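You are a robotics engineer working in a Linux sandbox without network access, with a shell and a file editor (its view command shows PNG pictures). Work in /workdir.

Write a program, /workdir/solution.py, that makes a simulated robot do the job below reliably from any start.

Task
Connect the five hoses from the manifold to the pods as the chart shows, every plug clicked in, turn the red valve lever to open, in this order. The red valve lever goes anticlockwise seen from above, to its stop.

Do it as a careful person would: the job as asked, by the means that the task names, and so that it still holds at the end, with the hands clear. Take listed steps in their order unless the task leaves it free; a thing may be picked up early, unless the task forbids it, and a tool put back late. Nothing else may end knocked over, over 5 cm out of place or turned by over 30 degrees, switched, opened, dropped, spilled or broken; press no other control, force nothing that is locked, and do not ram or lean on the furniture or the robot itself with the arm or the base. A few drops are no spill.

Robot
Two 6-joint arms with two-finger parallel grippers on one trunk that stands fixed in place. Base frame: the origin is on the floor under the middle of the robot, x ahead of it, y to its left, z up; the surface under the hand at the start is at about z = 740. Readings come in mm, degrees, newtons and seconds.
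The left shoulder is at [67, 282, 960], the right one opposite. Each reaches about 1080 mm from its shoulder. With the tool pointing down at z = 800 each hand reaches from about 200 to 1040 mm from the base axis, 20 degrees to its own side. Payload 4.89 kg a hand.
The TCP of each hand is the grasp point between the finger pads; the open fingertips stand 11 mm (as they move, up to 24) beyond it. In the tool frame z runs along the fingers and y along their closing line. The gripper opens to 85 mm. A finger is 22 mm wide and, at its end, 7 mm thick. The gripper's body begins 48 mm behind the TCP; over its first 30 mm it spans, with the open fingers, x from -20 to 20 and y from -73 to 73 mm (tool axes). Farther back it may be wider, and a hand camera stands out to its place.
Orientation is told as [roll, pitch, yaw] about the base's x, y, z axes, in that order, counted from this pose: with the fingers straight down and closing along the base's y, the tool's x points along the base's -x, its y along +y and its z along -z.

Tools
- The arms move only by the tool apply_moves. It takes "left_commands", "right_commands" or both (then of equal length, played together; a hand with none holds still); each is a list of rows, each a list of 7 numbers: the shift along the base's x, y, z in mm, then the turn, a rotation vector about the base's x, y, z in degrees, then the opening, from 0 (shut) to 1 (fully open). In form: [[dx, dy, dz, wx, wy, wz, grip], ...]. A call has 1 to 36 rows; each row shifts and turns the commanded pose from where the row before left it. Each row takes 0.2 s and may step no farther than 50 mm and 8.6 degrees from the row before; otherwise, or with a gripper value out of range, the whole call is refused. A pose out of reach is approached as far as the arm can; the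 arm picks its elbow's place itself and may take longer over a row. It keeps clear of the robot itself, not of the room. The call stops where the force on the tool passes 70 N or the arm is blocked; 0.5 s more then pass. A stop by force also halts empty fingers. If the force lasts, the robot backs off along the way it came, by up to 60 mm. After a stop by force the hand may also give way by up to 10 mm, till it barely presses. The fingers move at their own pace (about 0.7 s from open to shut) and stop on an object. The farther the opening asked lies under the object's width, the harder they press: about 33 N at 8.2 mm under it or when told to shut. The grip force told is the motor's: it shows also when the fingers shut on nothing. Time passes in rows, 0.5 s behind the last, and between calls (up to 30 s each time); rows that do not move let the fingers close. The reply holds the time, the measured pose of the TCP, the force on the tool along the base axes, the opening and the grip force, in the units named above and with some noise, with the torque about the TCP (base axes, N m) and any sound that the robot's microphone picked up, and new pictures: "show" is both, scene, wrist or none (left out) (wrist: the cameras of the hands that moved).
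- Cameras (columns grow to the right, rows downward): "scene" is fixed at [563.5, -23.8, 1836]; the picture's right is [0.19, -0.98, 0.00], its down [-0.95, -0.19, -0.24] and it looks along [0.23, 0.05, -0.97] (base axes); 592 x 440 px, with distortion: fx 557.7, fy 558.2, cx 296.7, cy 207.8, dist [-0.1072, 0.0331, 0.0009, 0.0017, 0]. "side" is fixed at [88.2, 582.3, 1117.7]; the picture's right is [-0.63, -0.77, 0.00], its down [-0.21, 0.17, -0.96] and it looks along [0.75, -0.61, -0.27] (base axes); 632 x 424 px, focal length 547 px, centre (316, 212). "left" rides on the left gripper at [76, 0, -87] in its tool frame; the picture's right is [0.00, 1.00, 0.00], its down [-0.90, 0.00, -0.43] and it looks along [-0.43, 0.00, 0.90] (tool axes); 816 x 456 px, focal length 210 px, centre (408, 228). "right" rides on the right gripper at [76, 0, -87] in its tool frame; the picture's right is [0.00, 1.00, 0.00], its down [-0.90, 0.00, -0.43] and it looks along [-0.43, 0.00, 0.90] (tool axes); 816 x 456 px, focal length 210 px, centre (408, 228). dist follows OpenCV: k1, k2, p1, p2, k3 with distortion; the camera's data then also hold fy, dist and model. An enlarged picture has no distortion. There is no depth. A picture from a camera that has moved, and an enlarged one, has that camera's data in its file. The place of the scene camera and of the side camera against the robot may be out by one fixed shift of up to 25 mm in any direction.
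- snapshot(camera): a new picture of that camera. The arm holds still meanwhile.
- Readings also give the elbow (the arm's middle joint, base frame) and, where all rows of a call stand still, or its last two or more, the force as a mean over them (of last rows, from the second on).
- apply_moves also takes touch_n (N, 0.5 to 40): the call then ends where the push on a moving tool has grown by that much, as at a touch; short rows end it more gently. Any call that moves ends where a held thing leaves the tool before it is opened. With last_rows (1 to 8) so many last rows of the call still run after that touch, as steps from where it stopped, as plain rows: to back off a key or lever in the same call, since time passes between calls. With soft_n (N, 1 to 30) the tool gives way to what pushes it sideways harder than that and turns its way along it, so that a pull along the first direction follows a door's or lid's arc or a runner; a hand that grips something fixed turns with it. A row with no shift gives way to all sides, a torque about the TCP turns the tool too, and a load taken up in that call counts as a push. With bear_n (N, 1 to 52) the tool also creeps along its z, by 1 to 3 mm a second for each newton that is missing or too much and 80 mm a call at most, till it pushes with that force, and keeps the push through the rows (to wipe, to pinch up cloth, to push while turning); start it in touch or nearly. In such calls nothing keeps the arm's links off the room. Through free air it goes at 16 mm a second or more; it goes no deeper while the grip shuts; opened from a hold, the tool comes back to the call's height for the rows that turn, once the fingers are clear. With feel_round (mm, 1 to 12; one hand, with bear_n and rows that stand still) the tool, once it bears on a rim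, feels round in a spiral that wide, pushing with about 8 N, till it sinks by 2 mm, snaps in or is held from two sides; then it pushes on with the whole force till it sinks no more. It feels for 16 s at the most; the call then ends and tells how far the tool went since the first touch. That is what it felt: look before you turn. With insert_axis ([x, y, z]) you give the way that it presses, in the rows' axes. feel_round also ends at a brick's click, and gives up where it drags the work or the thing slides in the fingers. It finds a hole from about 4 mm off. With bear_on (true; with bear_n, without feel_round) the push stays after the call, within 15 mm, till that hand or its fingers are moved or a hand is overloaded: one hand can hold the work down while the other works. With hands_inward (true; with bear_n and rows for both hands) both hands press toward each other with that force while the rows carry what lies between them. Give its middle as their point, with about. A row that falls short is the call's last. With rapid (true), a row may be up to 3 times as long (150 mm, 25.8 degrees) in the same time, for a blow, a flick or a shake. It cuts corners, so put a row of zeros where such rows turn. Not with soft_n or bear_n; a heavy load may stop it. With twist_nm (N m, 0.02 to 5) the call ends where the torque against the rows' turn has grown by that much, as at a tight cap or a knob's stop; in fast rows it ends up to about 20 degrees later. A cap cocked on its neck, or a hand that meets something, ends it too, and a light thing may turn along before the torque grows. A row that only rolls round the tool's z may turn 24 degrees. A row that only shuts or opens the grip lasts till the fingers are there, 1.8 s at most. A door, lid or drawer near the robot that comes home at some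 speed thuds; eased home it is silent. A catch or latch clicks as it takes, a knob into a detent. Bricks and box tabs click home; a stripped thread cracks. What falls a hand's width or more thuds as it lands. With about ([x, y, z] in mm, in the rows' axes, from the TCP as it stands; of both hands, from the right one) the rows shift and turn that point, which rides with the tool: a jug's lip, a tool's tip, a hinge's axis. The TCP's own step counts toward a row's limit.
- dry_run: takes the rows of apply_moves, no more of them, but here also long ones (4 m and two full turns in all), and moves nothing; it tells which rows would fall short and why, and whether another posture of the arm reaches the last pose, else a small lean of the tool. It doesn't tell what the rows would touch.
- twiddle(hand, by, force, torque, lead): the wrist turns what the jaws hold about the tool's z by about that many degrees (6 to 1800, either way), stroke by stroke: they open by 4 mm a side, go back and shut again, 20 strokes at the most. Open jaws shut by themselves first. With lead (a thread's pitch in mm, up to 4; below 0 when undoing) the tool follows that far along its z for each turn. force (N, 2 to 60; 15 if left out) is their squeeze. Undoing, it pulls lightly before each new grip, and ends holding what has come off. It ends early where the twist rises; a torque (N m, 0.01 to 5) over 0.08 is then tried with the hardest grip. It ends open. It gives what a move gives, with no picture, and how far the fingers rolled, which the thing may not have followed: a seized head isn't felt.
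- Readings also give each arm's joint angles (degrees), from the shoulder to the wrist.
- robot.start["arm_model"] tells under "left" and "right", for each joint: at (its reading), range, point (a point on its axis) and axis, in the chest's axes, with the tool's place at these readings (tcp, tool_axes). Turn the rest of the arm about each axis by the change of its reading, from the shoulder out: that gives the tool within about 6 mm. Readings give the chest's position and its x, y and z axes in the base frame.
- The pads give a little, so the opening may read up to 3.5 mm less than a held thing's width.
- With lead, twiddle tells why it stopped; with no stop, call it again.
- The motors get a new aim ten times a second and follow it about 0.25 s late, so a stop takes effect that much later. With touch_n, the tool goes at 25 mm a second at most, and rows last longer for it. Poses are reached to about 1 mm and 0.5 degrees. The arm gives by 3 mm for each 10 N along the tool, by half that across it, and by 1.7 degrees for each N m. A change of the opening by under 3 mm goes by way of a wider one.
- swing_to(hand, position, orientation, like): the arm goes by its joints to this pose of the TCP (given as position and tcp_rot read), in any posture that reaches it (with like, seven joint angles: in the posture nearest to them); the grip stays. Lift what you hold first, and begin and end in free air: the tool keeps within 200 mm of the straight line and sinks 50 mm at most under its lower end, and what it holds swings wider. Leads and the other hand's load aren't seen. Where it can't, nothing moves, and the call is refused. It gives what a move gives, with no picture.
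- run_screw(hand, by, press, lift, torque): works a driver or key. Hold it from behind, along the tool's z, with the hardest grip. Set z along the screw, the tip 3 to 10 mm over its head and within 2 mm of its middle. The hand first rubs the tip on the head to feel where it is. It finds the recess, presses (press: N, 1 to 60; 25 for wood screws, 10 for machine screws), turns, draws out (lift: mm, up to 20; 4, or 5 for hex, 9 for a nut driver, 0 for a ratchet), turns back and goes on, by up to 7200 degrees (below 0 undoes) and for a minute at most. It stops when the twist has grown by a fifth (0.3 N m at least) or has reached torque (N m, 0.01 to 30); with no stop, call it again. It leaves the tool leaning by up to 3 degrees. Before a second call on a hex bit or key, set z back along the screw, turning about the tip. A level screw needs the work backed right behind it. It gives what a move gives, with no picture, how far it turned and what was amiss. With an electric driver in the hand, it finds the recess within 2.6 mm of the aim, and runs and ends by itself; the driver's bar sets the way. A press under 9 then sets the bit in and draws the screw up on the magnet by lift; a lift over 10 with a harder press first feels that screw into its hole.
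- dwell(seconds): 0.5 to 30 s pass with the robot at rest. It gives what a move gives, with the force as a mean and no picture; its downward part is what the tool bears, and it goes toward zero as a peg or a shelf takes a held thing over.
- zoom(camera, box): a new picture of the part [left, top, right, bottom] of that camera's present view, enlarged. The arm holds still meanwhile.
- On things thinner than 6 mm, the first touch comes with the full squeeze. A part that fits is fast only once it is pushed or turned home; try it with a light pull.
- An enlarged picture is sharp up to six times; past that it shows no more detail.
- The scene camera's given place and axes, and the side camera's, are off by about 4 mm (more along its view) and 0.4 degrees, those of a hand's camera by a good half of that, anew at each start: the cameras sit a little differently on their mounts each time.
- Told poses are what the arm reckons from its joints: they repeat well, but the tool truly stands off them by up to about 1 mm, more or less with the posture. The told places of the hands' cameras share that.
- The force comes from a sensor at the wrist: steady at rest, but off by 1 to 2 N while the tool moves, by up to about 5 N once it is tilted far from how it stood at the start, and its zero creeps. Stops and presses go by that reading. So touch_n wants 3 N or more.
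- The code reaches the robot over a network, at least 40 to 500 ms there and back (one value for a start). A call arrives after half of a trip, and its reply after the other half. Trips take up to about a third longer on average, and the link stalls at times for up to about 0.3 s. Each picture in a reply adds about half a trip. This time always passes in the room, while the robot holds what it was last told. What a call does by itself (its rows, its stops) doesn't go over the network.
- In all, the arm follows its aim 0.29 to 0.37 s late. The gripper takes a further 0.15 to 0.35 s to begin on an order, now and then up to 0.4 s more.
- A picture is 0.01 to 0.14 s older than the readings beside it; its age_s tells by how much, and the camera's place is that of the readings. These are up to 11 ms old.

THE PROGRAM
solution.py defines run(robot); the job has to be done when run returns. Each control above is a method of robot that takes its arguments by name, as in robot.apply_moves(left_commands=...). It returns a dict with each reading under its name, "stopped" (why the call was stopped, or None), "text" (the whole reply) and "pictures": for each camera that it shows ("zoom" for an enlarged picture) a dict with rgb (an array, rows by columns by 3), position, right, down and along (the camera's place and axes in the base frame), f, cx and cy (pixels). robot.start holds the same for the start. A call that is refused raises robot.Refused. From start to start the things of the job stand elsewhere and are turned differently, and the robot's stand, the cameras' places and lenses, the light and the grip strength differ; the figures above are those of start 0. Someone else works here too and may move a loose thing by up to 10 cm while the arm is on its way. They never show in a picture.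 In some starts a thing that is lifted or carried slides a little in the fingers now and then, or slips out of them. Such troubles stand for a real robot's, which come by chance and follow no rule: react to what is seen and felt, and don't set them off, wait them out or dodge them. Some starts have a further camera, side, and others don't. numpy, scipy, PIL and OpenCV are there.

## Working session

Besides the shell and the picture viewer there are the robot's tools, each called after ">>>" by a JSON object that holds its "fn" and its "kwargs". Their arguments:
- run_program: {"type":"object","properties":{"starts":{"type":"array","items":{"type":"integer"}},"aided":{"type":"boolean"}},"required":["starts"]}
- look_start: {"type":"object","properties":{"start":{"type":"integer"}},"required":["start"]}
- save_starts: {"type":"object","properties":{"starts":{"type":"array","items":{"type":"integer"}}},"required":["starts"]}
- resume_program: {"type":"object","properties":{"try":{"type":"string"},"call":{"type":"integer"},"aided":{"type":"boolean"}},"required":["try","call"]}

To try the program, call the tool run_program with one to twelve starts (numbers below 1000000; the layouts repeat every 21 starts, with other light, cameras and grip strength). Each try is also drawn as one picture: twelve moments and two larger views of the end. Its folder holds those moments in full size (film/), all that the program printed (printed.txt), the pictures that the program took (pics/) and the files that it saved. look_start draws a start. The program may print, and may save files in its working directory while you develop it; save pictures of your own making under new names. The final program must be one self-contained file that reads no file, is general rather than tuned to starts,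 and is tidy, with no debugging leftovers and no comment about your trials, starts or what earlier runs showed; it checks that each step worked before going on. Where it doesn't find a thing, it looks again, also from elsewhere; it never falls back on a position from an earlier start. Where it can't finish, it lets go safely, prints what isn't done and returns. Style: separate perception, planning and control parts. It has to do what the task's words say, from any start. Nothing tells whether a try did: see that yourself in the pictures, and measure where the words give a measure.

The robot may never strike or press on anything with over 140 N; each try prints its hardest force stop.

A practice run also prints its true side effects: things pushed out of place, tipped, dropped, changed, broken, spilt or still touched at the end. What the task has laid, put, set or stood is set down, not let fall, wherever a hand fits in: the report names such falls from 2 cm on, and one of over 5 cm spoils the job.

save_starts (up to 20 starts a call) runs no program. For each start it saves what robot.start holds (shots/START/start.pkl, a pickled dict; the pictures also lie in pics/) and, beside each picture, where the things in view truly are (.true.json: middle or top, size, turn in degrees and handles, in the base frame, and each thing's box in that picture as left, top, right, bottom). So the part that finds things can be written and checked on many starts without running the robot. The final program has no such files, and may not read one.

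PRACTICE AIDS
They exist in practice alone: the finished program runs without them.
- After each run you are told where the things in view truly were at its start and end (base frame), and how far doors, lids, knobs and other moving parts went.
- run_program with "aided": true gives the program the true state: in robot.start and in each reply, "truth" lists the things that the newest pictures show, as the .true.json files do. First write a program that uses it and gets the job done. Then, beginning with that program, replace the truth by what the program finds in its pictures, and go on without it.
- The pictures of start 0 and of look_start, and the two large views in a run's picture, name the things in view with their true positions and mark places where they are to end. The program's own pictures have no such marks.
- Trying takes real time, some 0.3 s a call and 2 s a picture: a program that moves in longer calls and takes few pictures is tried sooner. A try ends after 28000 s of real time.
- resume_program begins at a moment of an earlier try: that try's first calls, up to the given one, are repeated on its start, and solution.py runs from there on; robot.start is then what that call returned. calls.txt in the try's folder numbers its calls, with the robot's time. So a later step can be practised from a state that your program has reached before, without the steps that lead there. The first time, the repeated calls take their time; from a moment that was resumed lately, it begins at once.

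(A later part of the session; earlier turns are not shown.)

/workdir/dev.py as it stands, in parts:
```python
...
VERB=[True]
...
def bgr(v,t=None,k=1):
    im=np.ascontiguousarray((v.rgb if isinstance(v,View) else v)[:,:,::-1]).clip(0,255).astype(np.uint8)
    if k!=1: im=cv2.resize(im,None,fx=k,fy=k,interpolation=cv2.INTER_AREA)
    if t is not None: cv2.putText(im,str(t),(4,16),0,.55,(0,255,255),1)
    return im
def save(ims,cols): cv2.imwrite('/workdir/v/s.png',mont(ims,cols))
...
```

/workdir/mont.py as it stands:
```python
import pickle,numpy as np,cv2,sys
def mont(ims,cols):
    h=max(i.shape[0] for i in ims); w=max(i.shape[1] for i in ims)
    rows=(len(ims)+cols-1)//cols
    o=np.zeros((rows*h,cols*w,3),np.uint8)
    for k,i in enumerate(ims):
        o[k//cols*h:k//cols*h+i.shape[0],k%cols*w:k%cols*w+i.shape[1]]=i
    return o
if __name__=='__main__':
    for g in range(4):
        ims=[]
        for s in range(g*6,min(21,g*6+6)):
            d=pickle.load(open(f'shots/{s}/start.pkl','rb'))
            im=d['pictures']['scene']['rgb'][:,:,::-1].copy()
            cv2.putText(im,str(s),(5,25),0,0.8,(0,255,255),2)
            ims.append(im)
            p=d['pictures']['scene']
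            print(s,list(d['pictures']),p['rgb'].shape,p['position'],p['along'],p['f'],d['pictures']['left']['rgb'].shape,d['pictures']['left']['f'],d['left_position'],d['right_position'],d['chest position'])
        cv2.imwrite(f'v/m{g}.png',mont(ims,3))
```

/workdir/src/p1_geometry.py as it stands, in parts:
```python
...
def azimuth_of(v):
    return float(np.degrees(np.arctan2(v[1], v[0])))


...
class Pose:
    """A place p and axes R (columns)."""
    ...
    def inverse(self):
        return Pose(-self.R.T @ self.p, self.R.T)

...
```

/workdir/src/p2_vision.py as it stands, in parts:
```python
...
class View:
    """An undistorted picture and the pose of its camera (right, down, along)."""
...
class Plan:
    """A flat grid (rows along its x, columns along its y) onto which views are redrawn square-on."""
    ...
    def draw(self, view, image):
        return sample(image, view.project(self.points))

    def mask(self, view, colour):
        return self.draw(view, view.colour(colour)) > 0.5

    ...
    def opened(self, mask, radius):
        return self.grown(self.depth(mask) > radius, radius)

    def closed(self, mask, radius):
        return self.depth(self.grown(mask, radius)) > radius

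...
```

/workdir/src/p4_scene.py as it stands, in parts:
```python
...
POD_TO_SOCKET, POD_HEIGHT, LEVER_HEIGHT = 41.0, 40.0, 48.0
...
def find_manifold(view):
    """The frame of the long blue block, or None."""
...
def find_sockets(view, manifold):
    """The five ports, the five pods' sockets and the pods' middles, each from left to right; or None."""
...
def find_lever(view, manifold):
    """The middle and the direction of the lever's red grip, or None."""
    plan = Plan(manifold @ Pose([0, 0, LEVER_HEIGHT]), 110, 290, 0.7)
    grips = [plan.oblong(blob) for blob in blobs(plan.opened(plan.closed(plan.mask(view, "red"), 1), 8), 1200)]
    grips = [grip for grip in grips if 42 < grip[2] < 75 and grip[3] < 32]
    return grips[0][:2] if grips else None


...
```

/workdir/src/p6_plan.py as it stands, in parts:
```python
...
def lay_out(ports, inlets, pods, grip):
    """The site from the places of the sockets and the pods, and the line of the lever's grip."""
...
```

>>> {"fn": "run_program", "kwargs": {"starts": [21,45,48,50,51,54,55,58,59,62,64,224]}}

```text
start 21: the program ran to its end; ended at 910 s after 441 calls; force stops 0; side effects: none; picture: runs/041_start21/film.png
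truly, at the start (base frame, mm): red hose middle [836.0, -265.0, 744.0]; red hose plug middle [730.0, -248.0, 747.0], turned -85.0 degrees; red hose plug middle [734.0, -292.0, 747.0], turned -85.0 degrees; yellow hose middle [742.0, 315.0, 744.0]; yellow hose plug middle [637.0, 338.0, 747.0], turned -90.0 degrees; yellow hose plug middle [637.0, 294.0, 747.0], turned -90.0 degrees; green hose middle [768.0, -398.0, 744.0]; green hose plug middle [663.0, -378.0, 747.0], turned -89.0 degrees; green hose plug middle [664.0, -422.0, 747.0], turned -89.0 degrees; blue hose middle [788.0, 203.0, 744.0]; blue hose plug middle [690.0, 245.0, 747.0], turned -101.0 degrees; blue hose plug middle [681.0, 202.0, 747.0], turned -101.0 degrees; white hose middle [848.0, 425.0, 744.0]; white hose plug middle [742.0, 407.0, 747.0], turned -69.0 degrees; white hose plug middle [758.0, 366.0, 747.0], turned -69.0 degrees; red valve lever middle [856.0, -170.0, 785.0], turned to 0.0 degrees (shut 0.0, open 90.0)
truly, at the end (base frame, mm): red hose middle [847.0, 83.0, 897.0]; red hose plug middle [791.0, 64.0, 793.0], turned 23.0 degrees; red hose plug middle [900.0, 103.0, 795.0], turned 7.0 degrees; yellow hose middle [814.0, 87.0, 889.0]; yellow hose plug middle [900.0, 52.0, 795.0], turned 175.0 degrees; yellow hose plug middle [729.0, 128.0, 793.0], turned 165.0 degrees; green hose middle [814.0, 1.0, 891.0]; green hose plug middle [729.0, 0.0, 793.0], turned 4.0 degrees; green hose plug middle [900.0, -1.0, 795.0], turned 10.0 degrees; blue hose middle [815.0, -94.0, 889.0]; blue hose plug middle [900.0, -52.0, 795.0], turned -172.0 degrees; blue hose plug middle [728.0, -128.0, 793.0], turned -159.0 degrees; white hose middle [848.0, -76.0, 896.0]; white hose plug middle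 [791.0, -64.0, 793.0], turned -19.0 degrees; white hose plug middle [900.0, -103.0, 795.0], turned -13.0 degrees; red valve lever middle [900.0, -214.0, 785.0], turned to 90.0 degrees (shut 0.0, open 90.0)
truly, parts that move: red valve lever turns from 0 (shut) to 90 (open) degrees: 0 at the start, 0 to 90 on the way, 90 at the end
blue hose: a plug has shifted in the fingers
white hose: a move fell short (stopped in row 11 (left hand): the held thing left the tool; the commanded pose is now the measured one)
white hose: a move fell short (stopped in row 10 (right hand): the held thing left the tool; the commanded pose is now the measured one)
All five hoses are connected and the valve is open.

start 45: the program ran to its end; ended at 883 s after 397 calls; force stops 0; side effects: none; picture: runs/041_start45/film.png
truly, at the start (base frame, mm): red hose middle [818.0, -205.0, 744.0]; red hose plug middle [711.0, -199.0, 747.0], turned -81.0 degrees; red hose plug middle [718.0, -242.0, 747.0], turned -81.0 degrees; yellow hose middle [867.0, 293.0, 745.0]; yellow hose plug middle [761.0, 333.0, 750.0], turned -96.0 degrees; yellow hose plug middle [767.0, 241.0, 747.0], turned -77.0 degrees; green hose middle [828.0, -470.0, 744.0]; green hose plug middle [729.0, -428.0, 747.0], turned -101.0 degrees; green hose plug middle [721.0, -472.0, 747.0], turned -101.0 degrees; blue hose middle [748.0, 315.0, 744.0]; blue hose plug middle [648.0, 277.0, 747.0], turned -58.0 degrees; blue hose plug middle [672.0, 240.0, 747.0], turned -58.0 degrees; white hose middle [859.0, 444.0, 744.0]; white hose plug middle [752.0, 432.0, 747.0], turned -72.0 degrees; white hose plug middle [766.0, 391.0, 747.0], turned -72.0 degrees; red valve lever middle [856.0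, -170.0, 785.0], turned to 0.0 degrees (shut 0.0, open 90.0)
truly, at the end (base frame, mm): red hose middle [847.0, 78.0, 896.0]; red hose plug middle [900.0, 103.0, 795.0], turned -170.0 degrees; red hose plug middle [791.0, 64.0, 793.0], turned -164.0 degrees; yellow hose middle [816.0, 88.0, 889.0]; yellow hose plug middle [900.0, 52.0, 795.0], turned -177.0 degrees; yellow hose plug middle [729.0, 128.0, 793.0], turned 165.0 degrees; green hose middle [814.0, 2.0, 891.0]; green hose plug middle [729.0, 0.0, 793.0], turned 5.0 degrees; green hose plug middle [900.0, -1.0, 795.0], turned 12.0 degrees; blue hose middle [815.0, -95.0, 889.0]; blue hose plug middle [900.0, -52.0, 795.0], turned 173.0 degrees; blue hose plug middle [728.0, -128.0, 793.0], turned -148.0 degrees; white hose middle [847.0, -81.0, 897.0]; white hose plug middle [790.0, -65.0, 793.0], turned -15.0 degrees; white hose plug middle [900.0, -104.0, 795.0], turned -46.0 degrees; red valve lever middle [900.0, -214.0, 785.0], turned to 90.0 degrees (shut 0.0, open 90.0)
truly, parts that move: red valve lever turns from 0 (shut) to 90 (open) degrees: 0 at the start, 0 to 90 on the way, 90 at the end
All five hoses are connected and the valve is open.

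start 48: the program ran to its end; ended at 980 s after 418 calls; force stops 0; side effects: none; picture: runs/041_start48/film.png
truly, at the start (base frame, mm): red hose middle [810.0, -200.0, 744.0]; red hose plug middle [703.0, -224.0, 747.0], turned -56.0 degrees; red hose plug middle [728.0, -260.0, 747.0], turned -56.0 degrees; yellow hose middle [839.0, 343.0, 744.0]; yellow hose plug middle [733.0, 361.0, 747.0], turned -87.0 degrees; yellow hose plug middle [735.0, 317.0, 747.0], turned -87.0 degrees; green hose middle [764.0, -394.0, 744.0]; green hose plug middle [665.0, -354.0, 747.0], turned -101.0 degrees; green hose plug middle [657.0, -397.0, 747.0], turned -101.0 degrees; blue hose middle [733.0, 273.0, 744.0]; blue hose plug middle [627.0, 253.0, 747.0], turned -63.0 degrees; blue hose plug middle [647.0, 213.0, 747.0], turned -63.0 degrees; white hose middle [737.0, 395.0, 744.0]; white hose plug middle [632.0, 418.0, 747.0], turned -90.0 degrees; white hose plug middle [632.0, 374.0, 747.0], turned -90.0 degrees; red valve lever middle [856.0, -170.0, 785.0], turned to 0.0 degrees (shut 0.0, open 90.0)
truly, at the end (base frame, mm): red hose middle [839.0, 75.0, 895.0]; red hose plug middle [900.0, 103.0, 795.0], turned -160.0 degrees; red hose plug middle [791.0, 64.0, 793.0], turned -162.0 degrees; yellow hose middle [815.0, 87.0, 889.0]; yellow hose plug middle [900.0, 52.0, 795.0], turned 175.0 degrees; yellow hose plug middle [729.0, 128.0, 793.0], turned 165.0 degrees; green hose middle [813.0, 2.0, 891.0]; green hose plug middle [728.0, 0.0, 793.0], turned 0.0 degrees; green hose plug middle [900.0, -1.0, 795.0], turned 26.0 degrees; blue hose middle [814.0, -94.0, 889.0]; blue hose plug middle [900.0, -52.0, 795.0], turned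 -177.0 degrees; blue hose plug middle [729.0, -128.0, 793.0], turned -151.0 degrees; white hose middle [848.0, -78.0, 897.0]; white hose plug middle [791.0, -65.0, 793.0], turned -22.0 degrees; white hose plug middle [900.0, -104.0, 795.0], turned -45.0 degrees; red valve lever middle [900.0, -214.0, 785.0], turned to 90.0 degrees (shut 0.0, open 90.0)
truly, parts that move: red valve lever turns from 0 (shut) to 90 (open) degrees: 0 at the start, 0 to 90 on the way, 90 at the end
red hose: the fingers did not get the tube
Stopped: the lever does not go to its stop.
Not done: valve.

start 50: the program ran to its end; ended at 883 s after 408 calls; force stops 0; side effects: none; picture: runs/041_start50/film.png
truly, at the start (base frame, mm): red hose middle [839.0, -375.0, 744.0]; red hose plug middle [733.0, -401.0, 747.0], turned -59.0 degrees; red hose plug middle [756.0, -438.0, 747.0], turned -58.0 degrees; yellow hose middle [731.0, 285.0, 752.0]; yellow hose plug middle [635.0, 251.0, 749.0], turned 100.0 degrees; yellow hose plug middle [644.0, 229.0, 748.0], turned 132.0 degrees; green hose middle [835.0, -540.0, 744.0]; green hose plug middle [729.0, -526.0, 747.0], turned -85.0 degrees; green hose plug middle [733.0, -570.0, 747.0], turned -85.0 degrees; blue hose middle [874.0, 121.0, 744.0]; blue hose plug middle [775.0, 160.0, 747.0], turned -99.0 degrees; blue hose plug middle [767.0, 117.0, 747.0], turned -99.0 degrees; white hose middle [826.0, 260.0, 745.0]; white hose plug middle [737.0, 316.0, 747.0], turned -109.0 degrees; white hose plug middle [726.0, 291.0, 748.0], turned -120.0 degrees; red valve lever middle [856.0, -270.0, 785.0], turned to 0.0 degrees (shut 0.0, open 90.0)
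truly, at the end (base frame, mm): red hose middle [852.0, -15.0, 896.0]; red hose plug middle [791.0, -36.0, 793.0], turned 25.0 degrees; red hose plug middle [900.0, 3.0, 795.0], turned 9.0 degrees; yellow hose middle [816.0, -3.0, 889.0]; yellow hose plug middle [729.0, 28.0, 793.0], turned -16.0 degrees; yellow hose plug middle [900.0, -48.0, 795.0], turned 8.0 degrees; green hose middle [814.0, -97.0, 891.0]; green hose plug middle [729.0, -100.0, 793.0], turned 7.0 degrees; green hose plug middle [900.0, -101.0, 795.0], turned 16.0 degrees; blue hose middle [816.0, -191.0, 889.0]; blue hose plug middle [729.0, -228.0, 793.0], turned 35.0 degrees; blue hose plug middle [900.0, -152.0, 795.0], turned -7.0 degrees; white hose middle [845.0, -185.0, 897.0]; white hose plug middle [900.0, -204.0, 795.0], turned 173.0 degrees; white hose plug middle [791.0, -164.0, 793.0], turned 170.0 degrees; red valve lever middle [900.0, -314.0, 785.0], turned to 90.0 degrees (shut 0.0, open 90.0)
truly, parts that move: red valve lever turns from 0 (shut) to 90 (open) degrees: 0 at the start, 0 to 90 on the way, 90 at the end
All five hoses are connected and the valve is open.

start 51: the program ran to its end; ended at 888 s after 383 calls; force stops 0; side effects: none; picture: runs/041_start51/film.png
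truly, at the start (base frame, mm): red hose middle [729.0, -356.0, 750.0]; red hose plug middle [661.0, -275.0, 747.0], turned -128.0 degrees; red hose plug middle [634.0, -310.0, 747.0], turned -128.0 degrees; yellow hose middle [836.0, 295.0, 744.0]; yellow hose plug middle [731.0, 314.0, 747.0], turned -90.0 degrees; yellow hose plug middle [732.0, 272.0, 747.0], turned -89.0 degrees; green hose middle [826.0, -319.0, 744.0]; green hose plug middle [727.0, -361.0, 747.0], turned -55.0 degrees; green hose plug middle [753.0, -397.0, 747.0], turned -55.0 degrees; blue hose middle [756.0, 275.0, 745.0]; blue hose plug middle [650.0, 279.0, 747.0], turned -80.0 degrees; blue hose plug middle [654.0, 245.0, 747.0], turned -85.0 degrees; white hose middle [820.0, 385.0, 744.0]; white hose plug middle [738.0, 452.0, 747.0], turned -117.0 degrees; white hose plug middle [716.0, 414.0, 747.0], turned -118.0 degrees; red valve lever middle [856.0, -170.0, 785.0], turned to 0.0 degrees (shut 0.0, open 90.0)
truly, at the end (base frame, mm): red hose middle [842.0, 87.0, 896.0]; red hose plug middle [900.0, 103.0, 795.0], turned -124.0 degrees; red hose plug middle [790.0, 64.0, 793.0], turned -157.0 degrees; yellow hose middle [815.0, 88.0, 889.0]; yellow hose plug middle [900.0, 52.0, 795.0], turned -176.0 degrees; yellow hose plug middle [729.0, 128.0, 793.0], turned 164.0 degrees; green hose middle [813.0, 1.0, 891.0]; green hose plug middle [728.0, 0.0, 793.0], turned 5.0 degrees; green hose plug middle [900.0, -1.0, 795.0], turned 10.0 degrees; blue hose middle [816.0, -96.0, 889.0]; blue hose plug middle [900.0, -52.0, 795.0], turned 172.0 degrees; blue hose plug middle [729.0, -128.0, 793.0], turned -152.0 degrees; white hose middle [845.0, -86.0, 897.0]; white hose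 plug middle [900.0, -104.0, 795.0], turned 174.0 degrees; white hose plug middle [791.0, -64.0, 793.0], turned 162.0 degrees; red valve lever middle [900.0, -214.0, 785.0], turned to 90.0 degrees (shut 0.0, open 90.0)
truly, parts that move: red valve lever turns from 0 (shut) to 90 (open) degrees: 0 at the start, 0 to 90 on the way, 90 at the end
All five hoses are connected and the valve is open.

start 54: the program ran to its end; ended at 888 s after 387 calls; force stops 0; side effects: none; picture: runs/041_start54/film.png
truly, at the start (base frame, mm): red hose middle [745.0, -281.0, 744.0]; red hose plug middle [638.0, -283.0, 747.0], turned -78.0 degrees; red hose plug middle [648.0, -325.0, 747.0], turned -78.0 degrees; yellow hose middle [796.0, 341.0, 747.0]; yellow hose plug middle [693.0, 350.0, 749.0], turned 79.0 degrees; yellow hose plug middle [701.0, 303.0, 748.0], turned 116.0 degrees; green hose middle [833.0, -423.0, 744.0]; green hose plug middle [756.0, -348.0, 747.0], turned -122.0 degrees; green hose plug middle [733.0, -386.0, 747.0], turned -122.0 degrees; blue hose middle [764.0, 264.0, 744.0]; blue hose plug middle [658.0, 244.0, 747.0], turned -67.0 degrees; blue hose plug middle [677.0, 204.0, 747.0], turned -69.0 degrees; white hose middle [868.0, 427.0, 744.0]; white hose plug middle [770.0, 470.0, 747.0], turned -102.0 degrees; white hose plug middle [761.0, 427.0, 747.0], turned -102.0 degrees; red valve lever middle [856.0, -170.0, 785.0], turned to 0.0 degrees (shut 0.0, open 90.0)
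truly, at the end (base frame, mm): red hose middle [845.0, 84.0, 897.0]; red hose plug middle [791.0, 64.0, 793.0], turned 22.0 degrees; red hose plug middle [900.0, 103.0, 795.0], turned 8.0 degrees; yellow hose middle [815.0, 93.0, 889.0]; yellow hose plug middle [728.0, 127.0, 793.0], turned -24.0 degrees; yellow hose plug middle [900.0, 52.0, 795.0], turned -9.0 degrees; green hose middle [814.0, 3.0, 892.0]; green hose plug middle [729.0, 0.0, 793.0], turned -2.0 degrees; green hose plug middle [900.0, -1.0, 795.0], turned 29.0 degrees; blue hose middle [817.0, -95.0, 889.0]; blue hose plug middle [900.0, -52.0, 795.0], turned -176.0 degrees; blue hose plug middle [729.0, -128.0, 793.0], turned -159.0 degrees; white hose middle [846.0, -86.0, 897.0]; white hose plug middle [900.0, -104.0, 795.0], turned 174.0 degrees; white hose plug middle [791.0, -64.0, 793.0], turned 153.0 degrees; red valve lever middle [900.0, -214.0, 785.0], turned to 90.0 degrees (shut 0.0, open 90.0)
truly, parts that move: red valve lever turns from 0 (shut) to 90 (open) degrees: 0 at the start, 0 to 90 on the way, 90 at the end
All five hoses are connected and the valve is open.

start 55: the program ran to its end; ended at 964 s after 435 calls; force stops 0; side effects: none; picture: runs/041_start55/film.png
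truly, at the start (base frame, mm): red hose middle [816.0, -272.0, 744.0]; red hose plug middle [724.0, -218.0, 747.0], turned -109.0 degrees; red hose plug middle [710.0, -260.0, 747.0], turned -109.0 degrees; yellow hose middle [735.0, 307.0, 744.0]; yellow hose plug middle [633.0, 334.0, 747.0], turned -95.0 degrees; yellow hose plug middle [629.0, 290.0, 747.0], turned -95.0 degrees; green hose middle [727.0, -323.0, 744.0]; green hose plug middle [621.0, -312.0, 747.0], turned -84.0 degrees; green hose plug middle [625.0, -356.0, 747.0], turned -84.0 degrees; blue hose middle [888.0, 230.0, 744.0]; blue hose plug middle [790.0, 273.0, 747.0], turned -102.0 degrees; blue hose plug middle [781.0, 230.0, 747.0], turned -102.0 degrees; white hose middle [879.0, 431.0, 744.0]; white hose plug middle [777.0, 463.0, 747.0], turned -95.0 degrees; white hose plug middle [773.0, 419.0, 747.0], turned -95.0 degrees; red valve lever middle [856.0, -170.0, 785.0], turned to 0.0 degrees (shut 0.0, open 90.0)
truly, at the end (base frame, mm): red hose middle [849.0, 78.0, 897.0]; red hose plug middle [900.0, 103.0, 795.0], turned -134.0 degrees; red hose plug middle [791.0, 64.0, 794.0], turned -159.0 degrees; yellow hose middle [818.0, 88.0, 889.0]; yellow hose plug middle [900.0, 52.0, 795.0], turned -176.0 degrees; yellow hose plug middle [729.0, 128.0, 794.0], turned 170.0 degrees; green hose middle [814.0, 1.0, 891.0]; green hose plug middle [729.0, 0.0, 793.0], turned 5.0 degrees; green hose plug middle [900.0, -1.0, 795.0], turned 12.0 degrees; blue hose middle [817.0, -95.0, 889.0]; blue hose plug middle [900.0, -52.0, 795.0], turned 168.0 degrees; blue hose plug middle [729.0, -128.0, 793.0], turned -152.0 degrees; white hose middle [845.0, -85.0, 897.0]; white hose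 plug middle [900.0, -104.0, 795.0], turned 173.0 degrees; white hose plug middle [791.0, -64.0, 793.0], turned 159.0 degrees; red valve lever middle [900.0, -214.0, 785.0], turned to 90.0 degrees (shut 0.0, open 90.0)
truly, parts that move: red valve lever turns from 0 (shut) to 90 (open) degrees: 0 at the start, 0 to 90 on the way, 90 at the end
green hose: a move fell short (stopped in row 15 (right hand): the held thing left the tool; the commanded pose is now the measured one)
blue hose: a move fell short (stopped in row 12 (left hand): the held thing left the tool; the commanded pose is now the measured one)
white hose: a move fell short (stopped in row 13 (left hand): the held thing left the tool; the commanded pose is now the measured one)
All five hoses are connected and the valve is open.

start 58: the program ran to its end; ended at 871 s after 410 calls; force stops 0; side effects: none; picture: runs/041_start58/film.png
truly, at the start (base frame, mm): red hose middle [765.0, -284.0, 744.0]; red hose plug middle [668.0, -329.0, 747.0], turned -53.0 degrees; red hose plug middle [695.0, -364.0, 747.0], turned -53.0 degrees; yellow hose middle [848.0, 290.0, 744.0]; yellow hose plug middle [741.0, 294.0, 747.0], turned -80.0 degrees; yellow hose plug middle [748.0, 250.0, 747.0], turned -80.0 degrees; green hose middle [835.0, -482.0, 744.0]; green hose plug middle [729.0, -497.0, 747.0], turned -70.0 degrees; green hose plug middle [744.0, -538.0, 747.0], turned -70.0 degrees; blue hose middle [732.0, 160.0, 744.0]; blue hose plug middle [642.0, 216.0, 747.0], turned -112.0 degrees; blue hose plug middle [626.0, 175.0, 747.0], turned -112.0 degrees; white hose middle [724.0, 374.0, 744.0]; white hose plug middle [626.0, 330.0, 747.0], turned -54.0 degrees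; white hose plug middle [653.0, 294.0, 747.0], turned -54.0 degrees; red valve lever middle [856.0, -220.0, 785.0], turned to 0.0 degrees (shut 0.0, open 90.0)
truly, at the end (base frame, mm): red hose middle [844.0, 34.0, 897.0]; red hose plug middle [791.0, 14.0, 793.0], turned 23.0 degrees; red hose plug middle [900.0, 53.0, 795.0], turned 0.0 degrees; yellow hose middle [814.0, 38.0, 889.0]; yellow hose plug middle [900.0, 2.0, 795.0], turned -172.0 degrees; yellow hose plug middle [728.0, 78.0, 793.0], turned 166.0 degrees; green hose middle [815.0, -47.0, 892.0]; green hose plug middle [729.0, -50.0, 794.0], turned 6.0 degrees; green hose plug middle [900.0, -51.0, 795.0], turned 9.0 degrees; blue hose middle [817.0, -146.0, 889.0]; blue hose plug middle [900.0, -102.0, 795.0], turned 174.0 degrees; blue hose plug middle [729.0, -178.0, 794.0], turned -158.0 degrees; white hose middle [849.0, -128.0, 897.0]; white hose plug middle [791.0, -114.0, 794.0], turned -22.0 degrees; white hose plug middle [900.0, -154.0, 795.0], turned -47.0 degrees; red valve lever middle [900.0, -264.0, 785.0], turned to 90.0 degrees (shut 0.0, open 90.0)
truly, parts that move: red valve lever turns from 0 (shut) to 90 (open) degrees: 0 at the start, 0 to 90 on the way, 90 at the end
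All five hoses are connected and the valve is open.

start 59: the program ran to its end; ended at 864 s after 383 calls; force stops 0; side effects: none; picture: runs/041_start59/film.png
truly, at the start (base frame, mm): red hose middle [842.0, -285.0, 748.0]; red hose plug middle [757.0, -230.0, 750.0], turned 49.0 degrees; red hose plug middle [745.0, -252.0, 748.0], turned 79.0 degrees; yellow hose middle [830.0, 280.0, 744.0]; yellow hose plug middle [743.0, 341.0, 747.0], turned -114.0 degrees; yellow hose plug middle [724.0, 302.0, 747.0], turned -112.0 degrees; green hose middle [757.0, -359.0, 744.0]; green hose plug middle [653.0, -380.0, 747.0], turned -67.0 degrees; green hose plug middle [669.0, -421.0, 747.0], turned -66.0 degrees; blue hose middle [757.0, 224.0, 744.0]; blue hose plug middle [653.0, 256.0, 747.0], turned -95.0 degrees; blue hose plug middle [651.0, 212.0, 747.0], turned -96.0 degrees; white hose middle [849.0, 486.0, 744.0]; white hose plug middle [752.0, 440.0, 747.0], turned -52.0 degrees; white hose plug middle [779.0, 405.0, 747.0], turned -52.0 degrees; red valve lever middle [856.0, -170.0, 785.0], turned to 0.0 degrees (shut 0.0, open 90.0)
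truly, at the end (base frame, mm): red hose middle [844.0, 84.0, 897.0]; red hose plug middle [791.0, 64.0, 793.0], turned 24.0 degrees; red hose plug middle [900.0, 103.0, 795.0], turned 61.0 degrees; yellow hose middle [816.0, 89.0, 889.0]; yellow hose plug middle [900.0, 52.0, 795.0], turned -177.0 degrees; yellow hose plug middle [729.0, 128.0, 793.0], turned 162.0 degrees; green hose middle [815.0, 3.0, 891.0]; green hose plug middle [729.0, 0.0, 793.0], turned 3.0 degrees; green hose plug middle [900.0, -1.0, 795.0], turned 11.0 degrees; blue hose middle [816.0, -94.0, 889.0]; blue hose plug middle [900.0, -52.0, 795.0], turned -168.0 degrees; blue hose plug middle [729.0, -128.0, 793.0], turned -159.0 degrees; white hose middle [848.0, -78.0, 896.0]; white hose plug middle [791.0, -64.0, 793.0], turned -21.0 degrees; white hose plug middle [900.0, -104.0, 795.0], turned -47.0 degrees; red valve lever middle [900.0, -214.0, 785.0], turned to 90.0 degrees (shut 0.0, open 90.0)
truly, parts that move: red valve lever turns from 0 (shut) to 90 (open) degrees: 0 at the start, 0 to 90 on the way, 90 at the end
All five hoses are connected and the valve is open.

start 62: the program ran to its end; ended at 814 s after 386 calls; force stops 0; side effects: none; picture: runs/041_start62/film.png
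truly, at the start (base frame, mm): red hose middle [824.0, -263.0, 744.0]; red hose plug middle [715.0, -260.0, 747.0], turned -75.0 degrees; red hose plug middle [726.0, -302.0, 747.0], turned -75.0 degrees; yellow hose middle [863.0, 332.0, 745.0]; yellow hose plug middle [757.0, 345.0, 748.0], turned -84.0 degrees; yellow hose plug middle [760.0, 295.0, 747.0], turned -83.0 degrees; green hose middle [883.0, -436.0, 744.0]; green hose plug middle [776.0, -430.0, 747.0], turned -81.0 degrees; green hose plug middle [783.0, -473.0, 747.0], turned -81.0 degrees; blue hose middle [744.0, 251.0, 744.0]; blue hose plug middle [637.0, 250.0, 747.0], turned -77.0 degrees; blue hose plug middle [647.0, 207.0, 747.0], turned -77.0 degrees; white hose middle [754.0, 343.0, 744.0]; white hose plug middle [660.0, 394.0, 747.0], turned -107.0 degrees; white hose plug middle [647.0, 352.0, 747.0], turned -107.0 degrees; red valve lever middle [856.0, -170.0, 785.0], turned to 0.0 degrees (shut 0.0, open 90.0)
truly, at the end (base frame, mm): red hose middle [844.0, 75.0, 896.0]; red hose plug middle [900.0, 103.0, 795.0], turned -134.0 degrees; red hose plug middle [791.0, 64.0, 793.0], turned -156.0 degrees; yellow hose middle [815.0, 88.0, 889.0]; yellow hose plug middle [900.0, 52.0, 795.0], turned -174.0 degrees; yellow hose plug middle [729.0, 128.0, 793.0], turned 167.0 degrees; green hose middle [814.0, 3.0, 892.0]; green hose plug middle [729.0, 0.0, 793.0], turned 4.0 degrees; green hose plug middle [900.0, -1.0, 795.0], turned 11.0 degrees; blue hose middle [815.0, -94.0, 889.0]; blue hose plug middle [900.0, -52.0, 795.0], turned -178.0 degrees; blue hose plug middle [729.0, -128.0, 793.0], turned -162.0 degrees; white hose middle [845.0, -84.0, 897.0]; white hose plug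 middle [900.0, -104.0, 795.0], turned 173.0 degrees; white hose plug middle [791.0, -64.0, 793.0], turned 151.0 degrees; red valve lever middle [900.0, -214.0, 785.0], turned to 90.0 degrees (shut 0.0, open 90.0)
truly, parts that move: red valve lever turns from 0 (shut) to 90 (open) degrees: 0 at the start, 0 to 90 on the way, 90 at the end
All five hoses are connected and the valve is open.

start 64: the program ran to its end; ended at 1550 s after 678 calls; force stops 0; side effects: none; picture: runs/041_start64/film.png
truly, at the start (base frame, mm): red hose middle [879.0, -249.0, 745.0]; red hose plug middle [773.0, -223.0, 747.0], turned -74.0 degrees; red hose plug middle [785.0, -265.0, 747.0], turned -73.0 degrees; yellow hose middle [862.0, 257.0, 744.0]; yellow hose plug middle [782.0, 327.0, 747.0], turned -119.0 degrees; yellow hose plug middle [760.0, 289.0, 747.0], turned -119.0 degrees; green hose middle [868.0, -466.0, 744.0]; green hose plug middle [767.0, -434.0, 747.0], turned -96.0 degrees; green hose plug middle [762.0, -478.0, 747.0], turned -96.0 degrees; blue hose middle [753.0, 263.0, 750.0]; blue hose plug middle [651.0, 285.0, 748.0], turned -91.0 degrees; blue hose plug middle [650.0, 241.0, 748.0], turned -92.0 degrees; white hose middle [890.0, 383.0, 744.0]; white hose plug middle [796.0, 434.0, 747.0], turned -107.0 degrees; white hose plug middle [783.0, 392.0, 747.0], turned -107.0 degrees; red valve lever middle [856.0, -170.0, 785.0], turned to 0.0 degrees (shut 0.0, open 90.0)
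truly, at the end (base frame, mm): red hose middle [850.0, 84.0, 894.0]; red hose plug middle [790.0, 64.0, 793.0], turned 7.0 degrees; red hose plug middle [900.0, 103.0, 795.0], turned 5.0 degrees; yellow hose middle [813.0, 86.0, 890.0]; yellow hose plug middle [899.0, 52.0, 795.0], turned 175.0 degrees; yellow hose plug middle [729.0, 128.0, 794.0], turned 166.0 degrees; green hose middle [814.0, 3.0, 891.0]; green hose plug middle [729.0, 0.0, 793.0], turned 1.0 degrees; green hose plug middle [900.0, 0.0, 795.0], turned 18.0 degrees; blue hose middle [815.0, -86.0, 890.0]; blue hose plug middle [900.0, -52.0, 795.0], turned -172.0 degrees; blue hose plug middle [729.0, -128.0, 794.0], turned -147.0 degrees; white hose middle [845.0, -84.0, 897.0]; white hose plug middle [900.0, -104.0, 795.0], turned 174.0 degrees; white hose plug middle [791.0, -64.0, 793.0], turned 153.0 degrees; red valve lever middle [900.0, -214.0, 785.0], turned to 90.0 degrees (shut 0.0, open 90.0)
truly, parts that move: red valve lever turns from 0 (shut) to 90 (open) degrees: 0 at the start, 0 to 90 on the way, 90 at the end
red hose: a move fell short (stopped in row 11 (left hand): the held thing left the tool; the commanded pose is now the measured one)
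red hose: none of the poses can be reached
red hose: none of the poses can be reached
red hose: a move fell short (stopped in row 7 (left hand): the held thing left the tool; the commanded pose is now the measured one)
red hose: no hanging plug can be seen
red hose: no hanging plug can be seen
red hose: no hanging plug can be seen
red hose: no hanging plug can be seen
red hose: no hanging plug can be seen
All five hoses are connected and the valve is open.

start 224: the program ran to its end; ended at 1096 s after 446 calls; force stops 0; side effects: none; picture: runs/041_start224/film.png
truly, at the start (base frame, mm): red hose middle [892.0, -146.0, 744.0]; red hose plug middle [786.0, -141.0, 747.0], turned -51.0 degrees; red hose plug middle [814.0, -174.0, 747.0], turned -50.0 degrees; yellow hose middle [877.0, 456.0, 744.0]; yellow hose plug middle [770.0, 447.0, 747.0], turned -74.0 degrees; yellow hose plug middle [783.0, 405.0, 747.0], turned -74.0 degrees; green hose middle [743.0, -191.0, 744.0]; green hose plug middle [637.0, -171.0, 747.0], turned -63.0 degrees; green hose plug middle [658.0, -210.0, 747.0], turned -62.0 degrees; blue hose middle [762.0, 357.0, 744.0]; blue hose plug middle [656.0, 371.0, 747.0], turned -86.0 degrees; blue hose plug middle [660.0, 327.0, 747.0], turned -86.0 degrees; white hose middle [781.0, 529.0, 744.0]; white hose plug middle [675.0, 546.0, 747.0], turned -87.0 degrees; white hose plug middle [677.0, 502.0, 747.0], turned -87.0 degrees; red valve lever middle [856.0, -70.0, 785.0], turned to 0.0 degrees (shut 0.0, open 90.0)
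truly, at the end (base frame, mm): red hose middle [819.0, 203.0, 880.0]; red hose plug middle [900.0, 203.0, 795.0], turned -167.0 degrees; red hose plug middle [791.0, 164.0, 793.0], turned 87.0 degrees; yellow hose middle [823.0, 198.0, 887.0]; yellow hose plug middle [900.0, 152.0, 795.0], turned -162.0 degrees; yellow hose plug middle [729.0, 228.0, 793.0], turned 163.0 degrees; green hose middle [811.0, 54.0, 838.0]; green hose plug middle [900.0, 99.0, 795.0], turned -110.0 degrees; green hose plug middle [728.0, 100.0, 793.0], turned -95.0 degrees; blue hose middle [816.0, 4.0, 889.0]; blue hose plug middle [900.0, 48.0, 795.0], turned 167.0 degrees; blue hose plug middle [729.0, -28.0, 794.0], turned -158.0 degrees; white hose middle [845.0, 16.0, 897.0]; white hose plug middle [900.0, -4.0, 795.0], turned 171.0 degrees; white hose plug middle [791.0, 36.0, 793.0], turned 157.0 degrees; red valve lever middle [900.0, -114.0, 785.0], turned to 90.0 degrees (shut 0.0, open 90.0)
truly, parts that move: red valve lever turns from 0 (shut) to 90 (open) degrees: 0 at the start, 0 to 90 on the way, 90 at the end
green hose: a plug backs away from the hand
red hose: a plug did not sit well in the fingers
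All five hoses are connected and the valve is open.
```

```bash
cd /workdir; tail -60 runs/041_start48/calls.txt | cut -c1-260; ls runs/041_start48/pics | tail -8
```

```text
359 846.1 s zoom
360 852.2 s apply_moves
361 854.3 s apply_moves
362 854.6 s zoom
363 855.2 s zoom
364 858.7 s apply_moves
365 859.0 s zoom
366 861.5 s apply_moves
367 863.7 s apply_moves
368 864.0 s zoom
369 867.1 s apply_moves
370 871.8 s apply_moves
371 874.1 s apply_moves
372 876.2 s apply_moves
373 876.5 s zoom
374 878.2 s apply_moves
375 880.3 s apply_moves
376 880.6 s zoom
377 882.4 s apply_moves
378 884.3 s apply_moves
379 887.4 s apply_moves
380 889.1 s apply_moves
381 892.2 s apply_moves
382 894.2 s apply_moves
383 895.9 s apply_moves
384 899.7 s apply_moves
385 906.0 s apply_moves
386 911.2 s apply_moves
387 916.0 s apply_moves
388 916.3 s zoom
389 918.8 s apply_moves
390 919.1 s zoom
391 922.1 s apply_moves
392 922.4 s zoom
393 925.4 s apply_moves
394 928.3 s apply_moves
395 931.1 s apply_moves
396 932.8 s apply_moves
397 934.5 s apply_moves
398 936.0 s apply_moves
399 937.4 s apply_moves
400 939.0 s apply_moves
401 940.4 s apply_moves
402 942.1 s apply_moves
403 944.4 s apply_moves
404 947.4 s apply_moves
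405 947.8 s zoom
406 951.0 s apply_moves
407 953.7 s apply_moves
408 955.6 s apply_moves
409 957.9 s apply_moves
410 960.9 s apply_moves
411 961.1 s zoom
412 964.4 s apply_moves
413 967.1 s apply_moves
414 969.4 s apply_moves
415 971.7 s apply_moves
416 974.7 s apply_moves
417 975.0 s zoom
418 980.1 s apply_moves
441_zoom.json
441_zoom.png
455_zoom.json
455_zoom.png
461_zoom.json
461_zoom.png
467_zoom.json
467_zoom.png
```

```bash
cd /workdir && ls runs/041_start48 | head; cat dev.py; python3 - <<'EOF'
import cv2,numpy as np
ims=[cv2.imread(f'runs/041_start48/pics/{n}_zoom.png') for n in (441,455,461,467)]
print([i.shape for i in ims])
ims=[cv2.resize(i,(816,456)) for i in ims]
cv2.imwrite('v/s.png',np.vstack([np.hstack(ims[:2]),np.hstack(ims[2:])]))
EOF
```

```text
calls.txt
film
film.png
pics
printed.txt
solution.py
import glob,pickle,sys
for f in sorted(glob.glob('/workdir/src/p*.py')): exec(compile(open(f).read(),f,'exec'))
from mont import mont
np.set_printoptions(precision=2,suppress=True,linewidth=160)
def LP(path):
    d=pickle.load(open(path,'rb')); return list(d['rep']['pictures'].values())[0],d
def LV(path): return View(LP(path)[0])
def tool(rep,h): return Pose(rep[h+'_position'],Rotation.from_euler('xyz',rep[h+'_tcp_rot'],degrees=True).as_matrix()@TOOL_DOWN)
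def overlay(view,pose,outline,k=2,pad=25):
    pts=np.concatenate([a for a,b in outline(pose.inverse()(view.pose.p))]); px=view.project(pose(pts))
    lo=np.clip(px.min(0)-pad,0,view.size-20).astype(int);hi=np.clip(px.max(0)+pad,lo+10,view.size).astype(int)
    if k>20: k=k/max(hi-lo)
    im=cv2.resize(view.rgb[lo[1]:hi[1],lo[0]:hi[0],::-1].astype(np.uint8),None,fx=k,fy=k,interpolation=cv2.INTER_CUBIC)
    for q in (px-lo+.5)*k-.5: cv2.circle(im,(int(q[0]*16),int(q[1]*16)),20,(255,0,255),-1,cv2.LINE_AA,4)
    return im
VERB=[True]
def fmt(v):
    if isinstance(v,Pose): return '%s^%s'%(np.round(v.p,1),np.round(v.R[:,2],2))
    if isinstance(v,(float,np.floating)): return '%.2f'%v
    if isinstance(v,np.ndarray): return str(np.round(v,2))
    if isinstance(v,(list,tuple)): return '['+', '.join(fmt(x) for x in v)+']'
    if isinstance(v,dict): return '{'+', '.join(f'{k}:{fmt(x)}' for k,x in v.items())+'}'
    return str(v)
def debug(tag,**kw):
    if VERB[0]: print('  #',tag,' '.join(f'{k}={fmt(v)}' for k,v in kw.items()))
def RV(run,n,corr=None):
    d=pickle.load(open(f'/workdir/runs/{run}/v%03d.pkl'%n,'rb')); p=d['pic']; p['rgb']=cv2.imdecode(p['rgb'],1)
    v=View(p,corr[d['cam']] if corr else None); v.truth=d['truth']; v.cam=d['cam']; return v
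def VN(run): return sorted(int(f.split('/v')[-1][:-4]) for f in glob.glob(f'/workdir/runs/{run}/v*.pkl'))
def bgr(v,t=None,k=1):
    im=np.ascontiguousarray((v.rgb if isinstance(v,View) else v)[:,:,::-1]).clip(0,255).astype(np.uint8)
    if k!=1: im=cv2.resize(im,None,fx=k,fy=k,interpolation=cv2.INTER_AREA)
    if t is not None: cv2.putText(im,str(t),(4,16),0,.55,(0,255,255),1)
    return im
def save(ims,cols): cv2.imwrite('/workdir/v/s.png',mont(ims,cols))
def thaw(o):
    if isinstance(o,tuple):
        x=object.__new__(globals()[o[1]]); vars(x).update(thaw(o[2])); return x
    if isinstance(o,dict): return {k:thaw(v) for k,v in o.items()}
    if isinstance(o,list): return [thaw(v) for v in o]
    return o
def ST(run,name): return thaw(pickle.load(open(sorted(glob.glob(f'/workdir/runs/{run}/s*{name}*.pkl'))[0],'rb')))
def stash(*a): pass
def P(p,e): return Pose(p,Rotation.from_euler('xyz',e,degrees=True).as_matrix()@TOOL_DOWN)
def poses_at(run,n):
    import re
    out={}
    for l in open(glob.glob(f'/workdir/runs/{run}*/log.txt')[0]):
        m=re.match(r'(\d+) t',l)
        if m and int(m.group(1))<=n:
            for h,p,e in re.findall(r' ([LR]) (\[.*?\]) (\[.*?\])',l): out['left' if h=='L' else 'right']=P(eval(p),eval(e))
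    return out
NAMES=['f']*24+['body']*4+['cam']*2+['sh','elbI','elb','kneeO','knee','wrist']+['up']*5+['e']+['fore']*6+['k','w']
def worst(room,p,op=14):
    a,b=(room.arms[h].spheres(p[h],op) for h in HANDS)
    if a is None or b is None: return 'unreach',a is None,b is None
    G=length(a[:,None,:3]-b[:,:3])-a[:,None,3]-b[:,3]; i,j=np.unravel_index(G.argmin(),G.shape); return round(G.min()),NAMES[i],NAMES[j]
[(456, 816, 3), (456, 816, 3), (456, 816, 3), (456, 816, 3)]
```

View /workdir/v/s.png

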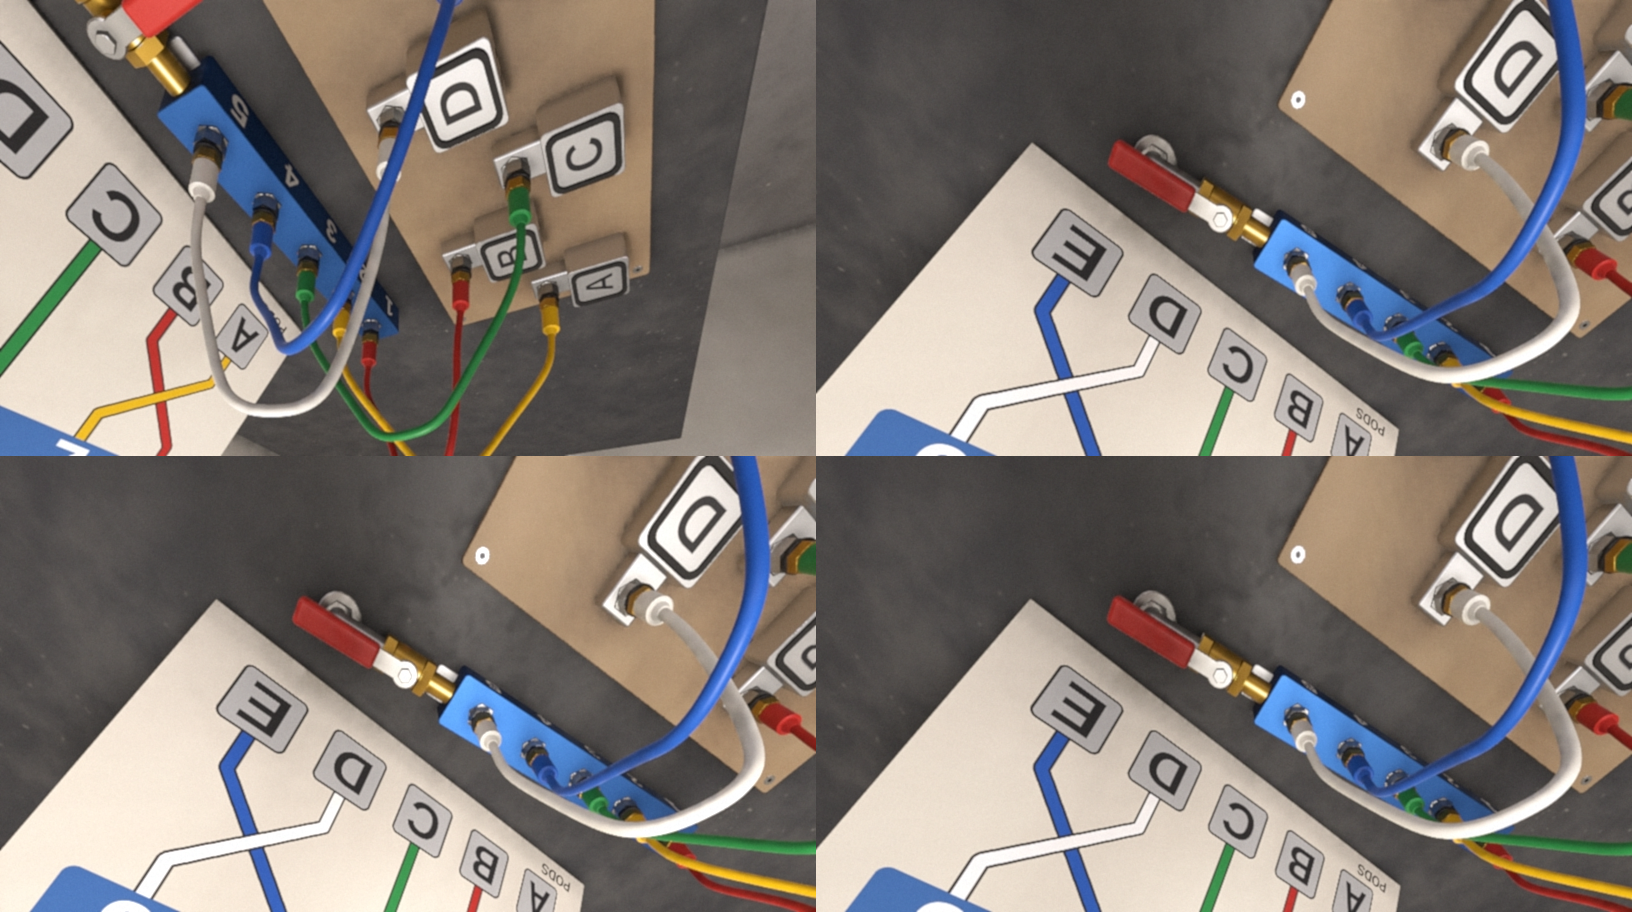

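```bash
cd /workdir && cat >> dev.py <<'EOF'
def PV(run,n,corr=None):
    import json
    f=glob.glob(f'/workdir/runs/{run}/pics/%03d_zoom.png'%n)[0]
    p=json.load(open(f[:-4]+'.json')); p['rgb']=cv2.imread(f)[:,:,::-1]
    return View(p,corr)
def PN(run): return sorted(int(f.split('/')[-1].split('_')[0]) for f in glob.glob(f'/workdir/runs/{run}/pics/*_zoom.png'))
EOF
cat runs/041_start48/pics/455_zoom.json | head -c 600; echo; python3 - <<'EOF'
from dev import *
for run in sorted(glob.glob('runs/041_*')):
    run=run.split('/')[1]; ns=PN(run)
    for n in ns[:3]:
        v=PV(run,n); m=find_manifold(v); s=m and find_sockets(v,m); g=m and find_lever(v,m)
        if s and g: break
    site=lay_out(*s,g)
    v=PV(run,ns[-1]); g2=find_lever(v,site.manifold)
    print(run,n,'pivot',site.lever.p,'az %.1f'%azimuth_of(site.lever.R[:,0]),'grip',g[0],'| end',g2[0],'dir %.1f'%azimuth_of(g2[1]),'angle %.1f'%azimuth_of(site.lever.inverse()(g2[0])))
EOF
```

```text
{"position": [829.8, -204.5, 1097.7], "right": [-0.5005, 0.8658, -0.0015], "down": [0.6578, 0.3814, 0.6495], "along": [0.5628, 0.3241, -0.7604], "f": 419.2, "cx": 406.0, "cy": 428.0, "age_s": 0.031}
  # find_sockets pods=[0.97, 0.96, 0.94, 0.93, 0.87] ports=[0.52, 0.51, 0.47, 0.42, 0.36] inlets=[0.67, 0.33, 0.73, 0.59, 0.61]
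041_start21 4 pivot [ 898.99 -170.2   788.  ] az 180.0 grip [ 848.05 -170.2   788.  ] | end [ 899.8  -218.21  788.  ] dir 89.8 angle 91.0
  # find_sockets pods=[1.14, 1.09, 1.07, 1.05, 0.90] ports=[0.60, 0.58, 0.57, 0.56, 0.52] inlets=[0.45, 0.58, 0.70, 0.58, 0.71]
041_start224 4 pivot [899.48 -69.55 788.  ] az 180.0 grip [847.35 -69.55 788.  ] | end [ 897.28 -122.42  788.  ] dir 90.0 angle 87.6
  # find_sockets pods=[0.94, 0.92, 0.92, 0.89, 0.87] ports=[0.59, 0.55, 0.54, 0.53, 0.51] inlets=[0.28, 0.65, 0.63, 0.51, 0.53]
041_start45 4 pivot [ 901.75 -174.67  788.  ] az 171.7 grip [ 849.43 -167.01  788.  ] | end [ 899.99 -220.97  788.  ] dir 89.7 angle 96.1
  # find_sockets pods=[1.08, 1.01, 1.00, 0.94, 0.91] ports=[0.47, 0.47, 0.46, 0.45, 0.44] inlets=[0.64, 0.40, 0.72, 0.61, 0.67]
041_start48 4 pivot [ 900.65 -164.35  788.  ] az -172.1 grip [ 848.73 -171.57  788.  ] | end [ 897.86 -217.55  788.  ] dir 90.5 angle 79.1
  # find_sockets pods=[0.85, 0.83, 0.83, 0.76, 0.68] ports=[0.59, 0.55, 0.49, 0.49, 0.47] inlets=[0.55, 0.70, 0.10, 0.19, 0.21]
  # find_sockets pods=[0.93, 0.91, 0.86, 0.86, 0.76] ports=[0.55, 0.55, 0.53, 0.51, 0.51] inlets=[0.66, 0.74, 0.69, 0.37, 0.53]
041_start50 8 pivot [ 898.28 -271.6   788.  ] az 180.0 grip [ 846.3 -271.6  788. ] | end [ 897.83 -323.65  788.  ] dir 90.0 angle 89.5
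  # find_sockets pods=[0.98, 0.96, 0.96, 0.92, 0.91] ports=[0.52, 0.48, 0.46, 0.41, 0.38] inlets=[0.70, 0.68, 0.39, 0.63, 0.68]
041_start51 4 pivot [ 896.04 -172.55  788.  ] az 180.0 grip [ 843.95 -172.55  788.  ] | end [ 901.89 -223.    788.  ] dir 90.0 angle 96.6
  # find_sockets pods=[1.19, 1.10, 1.08, 1.06, 1.02] ports=[0.60, 0.53, 0.52, 0.51, 0.50] inlets=[0.56, 0.70, 0.72, 0.73, 0.66]
041_start54 4 pivot [ 899.85 -169.95  788.  ] az 180.0 grip [ 847.35 -169.95  788.  ] | end [ 897.45 -221.46  788.  ] dir 90.2 angle 87.3
  # find_sockets pods=[0.92, 0.90, 0.87, 0.84, 0.82] ports=[0.45, 0.41, 0.40, 0.34, 0.34] inlets=[0.71, 0.74, 0.27, 0.63, 0.62]
041_start55 4 pivot [ 900.17 -171.65  788.  ] az 180.0 grip [ 850.2  -171.65  788.  ] | end [ 900.37 -218.14  788.  ] dir 89.5 angle 90.2
  # find_sockets pods=[1.14, 1.10, 1.05, 1.02, 0.98] ports=[0.51, 0.49, 0.49, 0.48, 0.47] inlets=[0.65, 0.56, 0.73, 0.71, 0.73]
041_start58 4 pivot [ 897.31 -218.95  788.  ] az 180.0 grip [ 845.95 -218.95  788.  ] | end [ 897.06 -271.05  788.  ] dir 89.8 angle 89.7
  # find_sockets pods=[1.09, 1.01, 1.01, 0.95, 0.94] ports=[0.46, 0.45, 0.44, 0.43, 0.42] inlets=[0.68, 0.48, 0.66, 0.70, 0.69]
041_start59 4 pivot [ 896.5 -168.9  788. ] az 180.0 grip [ 845.  -168.9  788. ] | end [ 896.45 -221.67  788.  ] dir 89.7 angle 89.9
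  # find_sockets pods=[1.05, 1.05, 1.03, 0.97, 0.97] ports=[0.58, 0.52, 0.49, 0.49, 0.48] inlets=[0.69, 0.38, 0.72, 0.60, 0.64]
041_start62 4 pivot [ 900.92 -169.95  788.  ] az 180.0 grip [ 851.   -169.95  788.  ] | end [ 898.83 -220.84  788.  ] dir 89.3 angle 87.6
  # find_sockets pods=[1.04, 0.98, 0.96, 0.90, 0.88] ports=[0.52, 0.50, 0.48, 0.45, 0.44] inlets=[0.68, 0.24, 0.69, 0.60, 0.58]
041_start64 4 pivot [ 900.88 -171.25  788.  ] az 180.0 grip [ 849.7  -171.25  788.  ] | end [ 903.93 -216.92  788.  ] dir 90.0 angle 93.8
```

```bash
cd /workdir && python3 - <<'EOF'
from dev import *
VERB[0]=False
ims=[]
for run,n in (('041_start45',4),('041_start48',4),('041_start51',4),('041_start21',4)):
    v=PV(run,n); m=find_manifold(v)
    plan = Plan(m @ Pose([-30, -170, LEVER_HEIGHT]), 70, 70, 0.7)
    im=plan.draw(v,v.rgb); k=plan.mask(v,'red'); o=plan.opened(plan.closed(k,1),8)
    ims+=[cv2.resize(x,None,fx=1.6,fy=1.6) for x in (bgr(im),np.dstack([k*120+o*120]*3).astype(np.uint8))]
save(ims,4)
EOF
```

```text
(no output)
```

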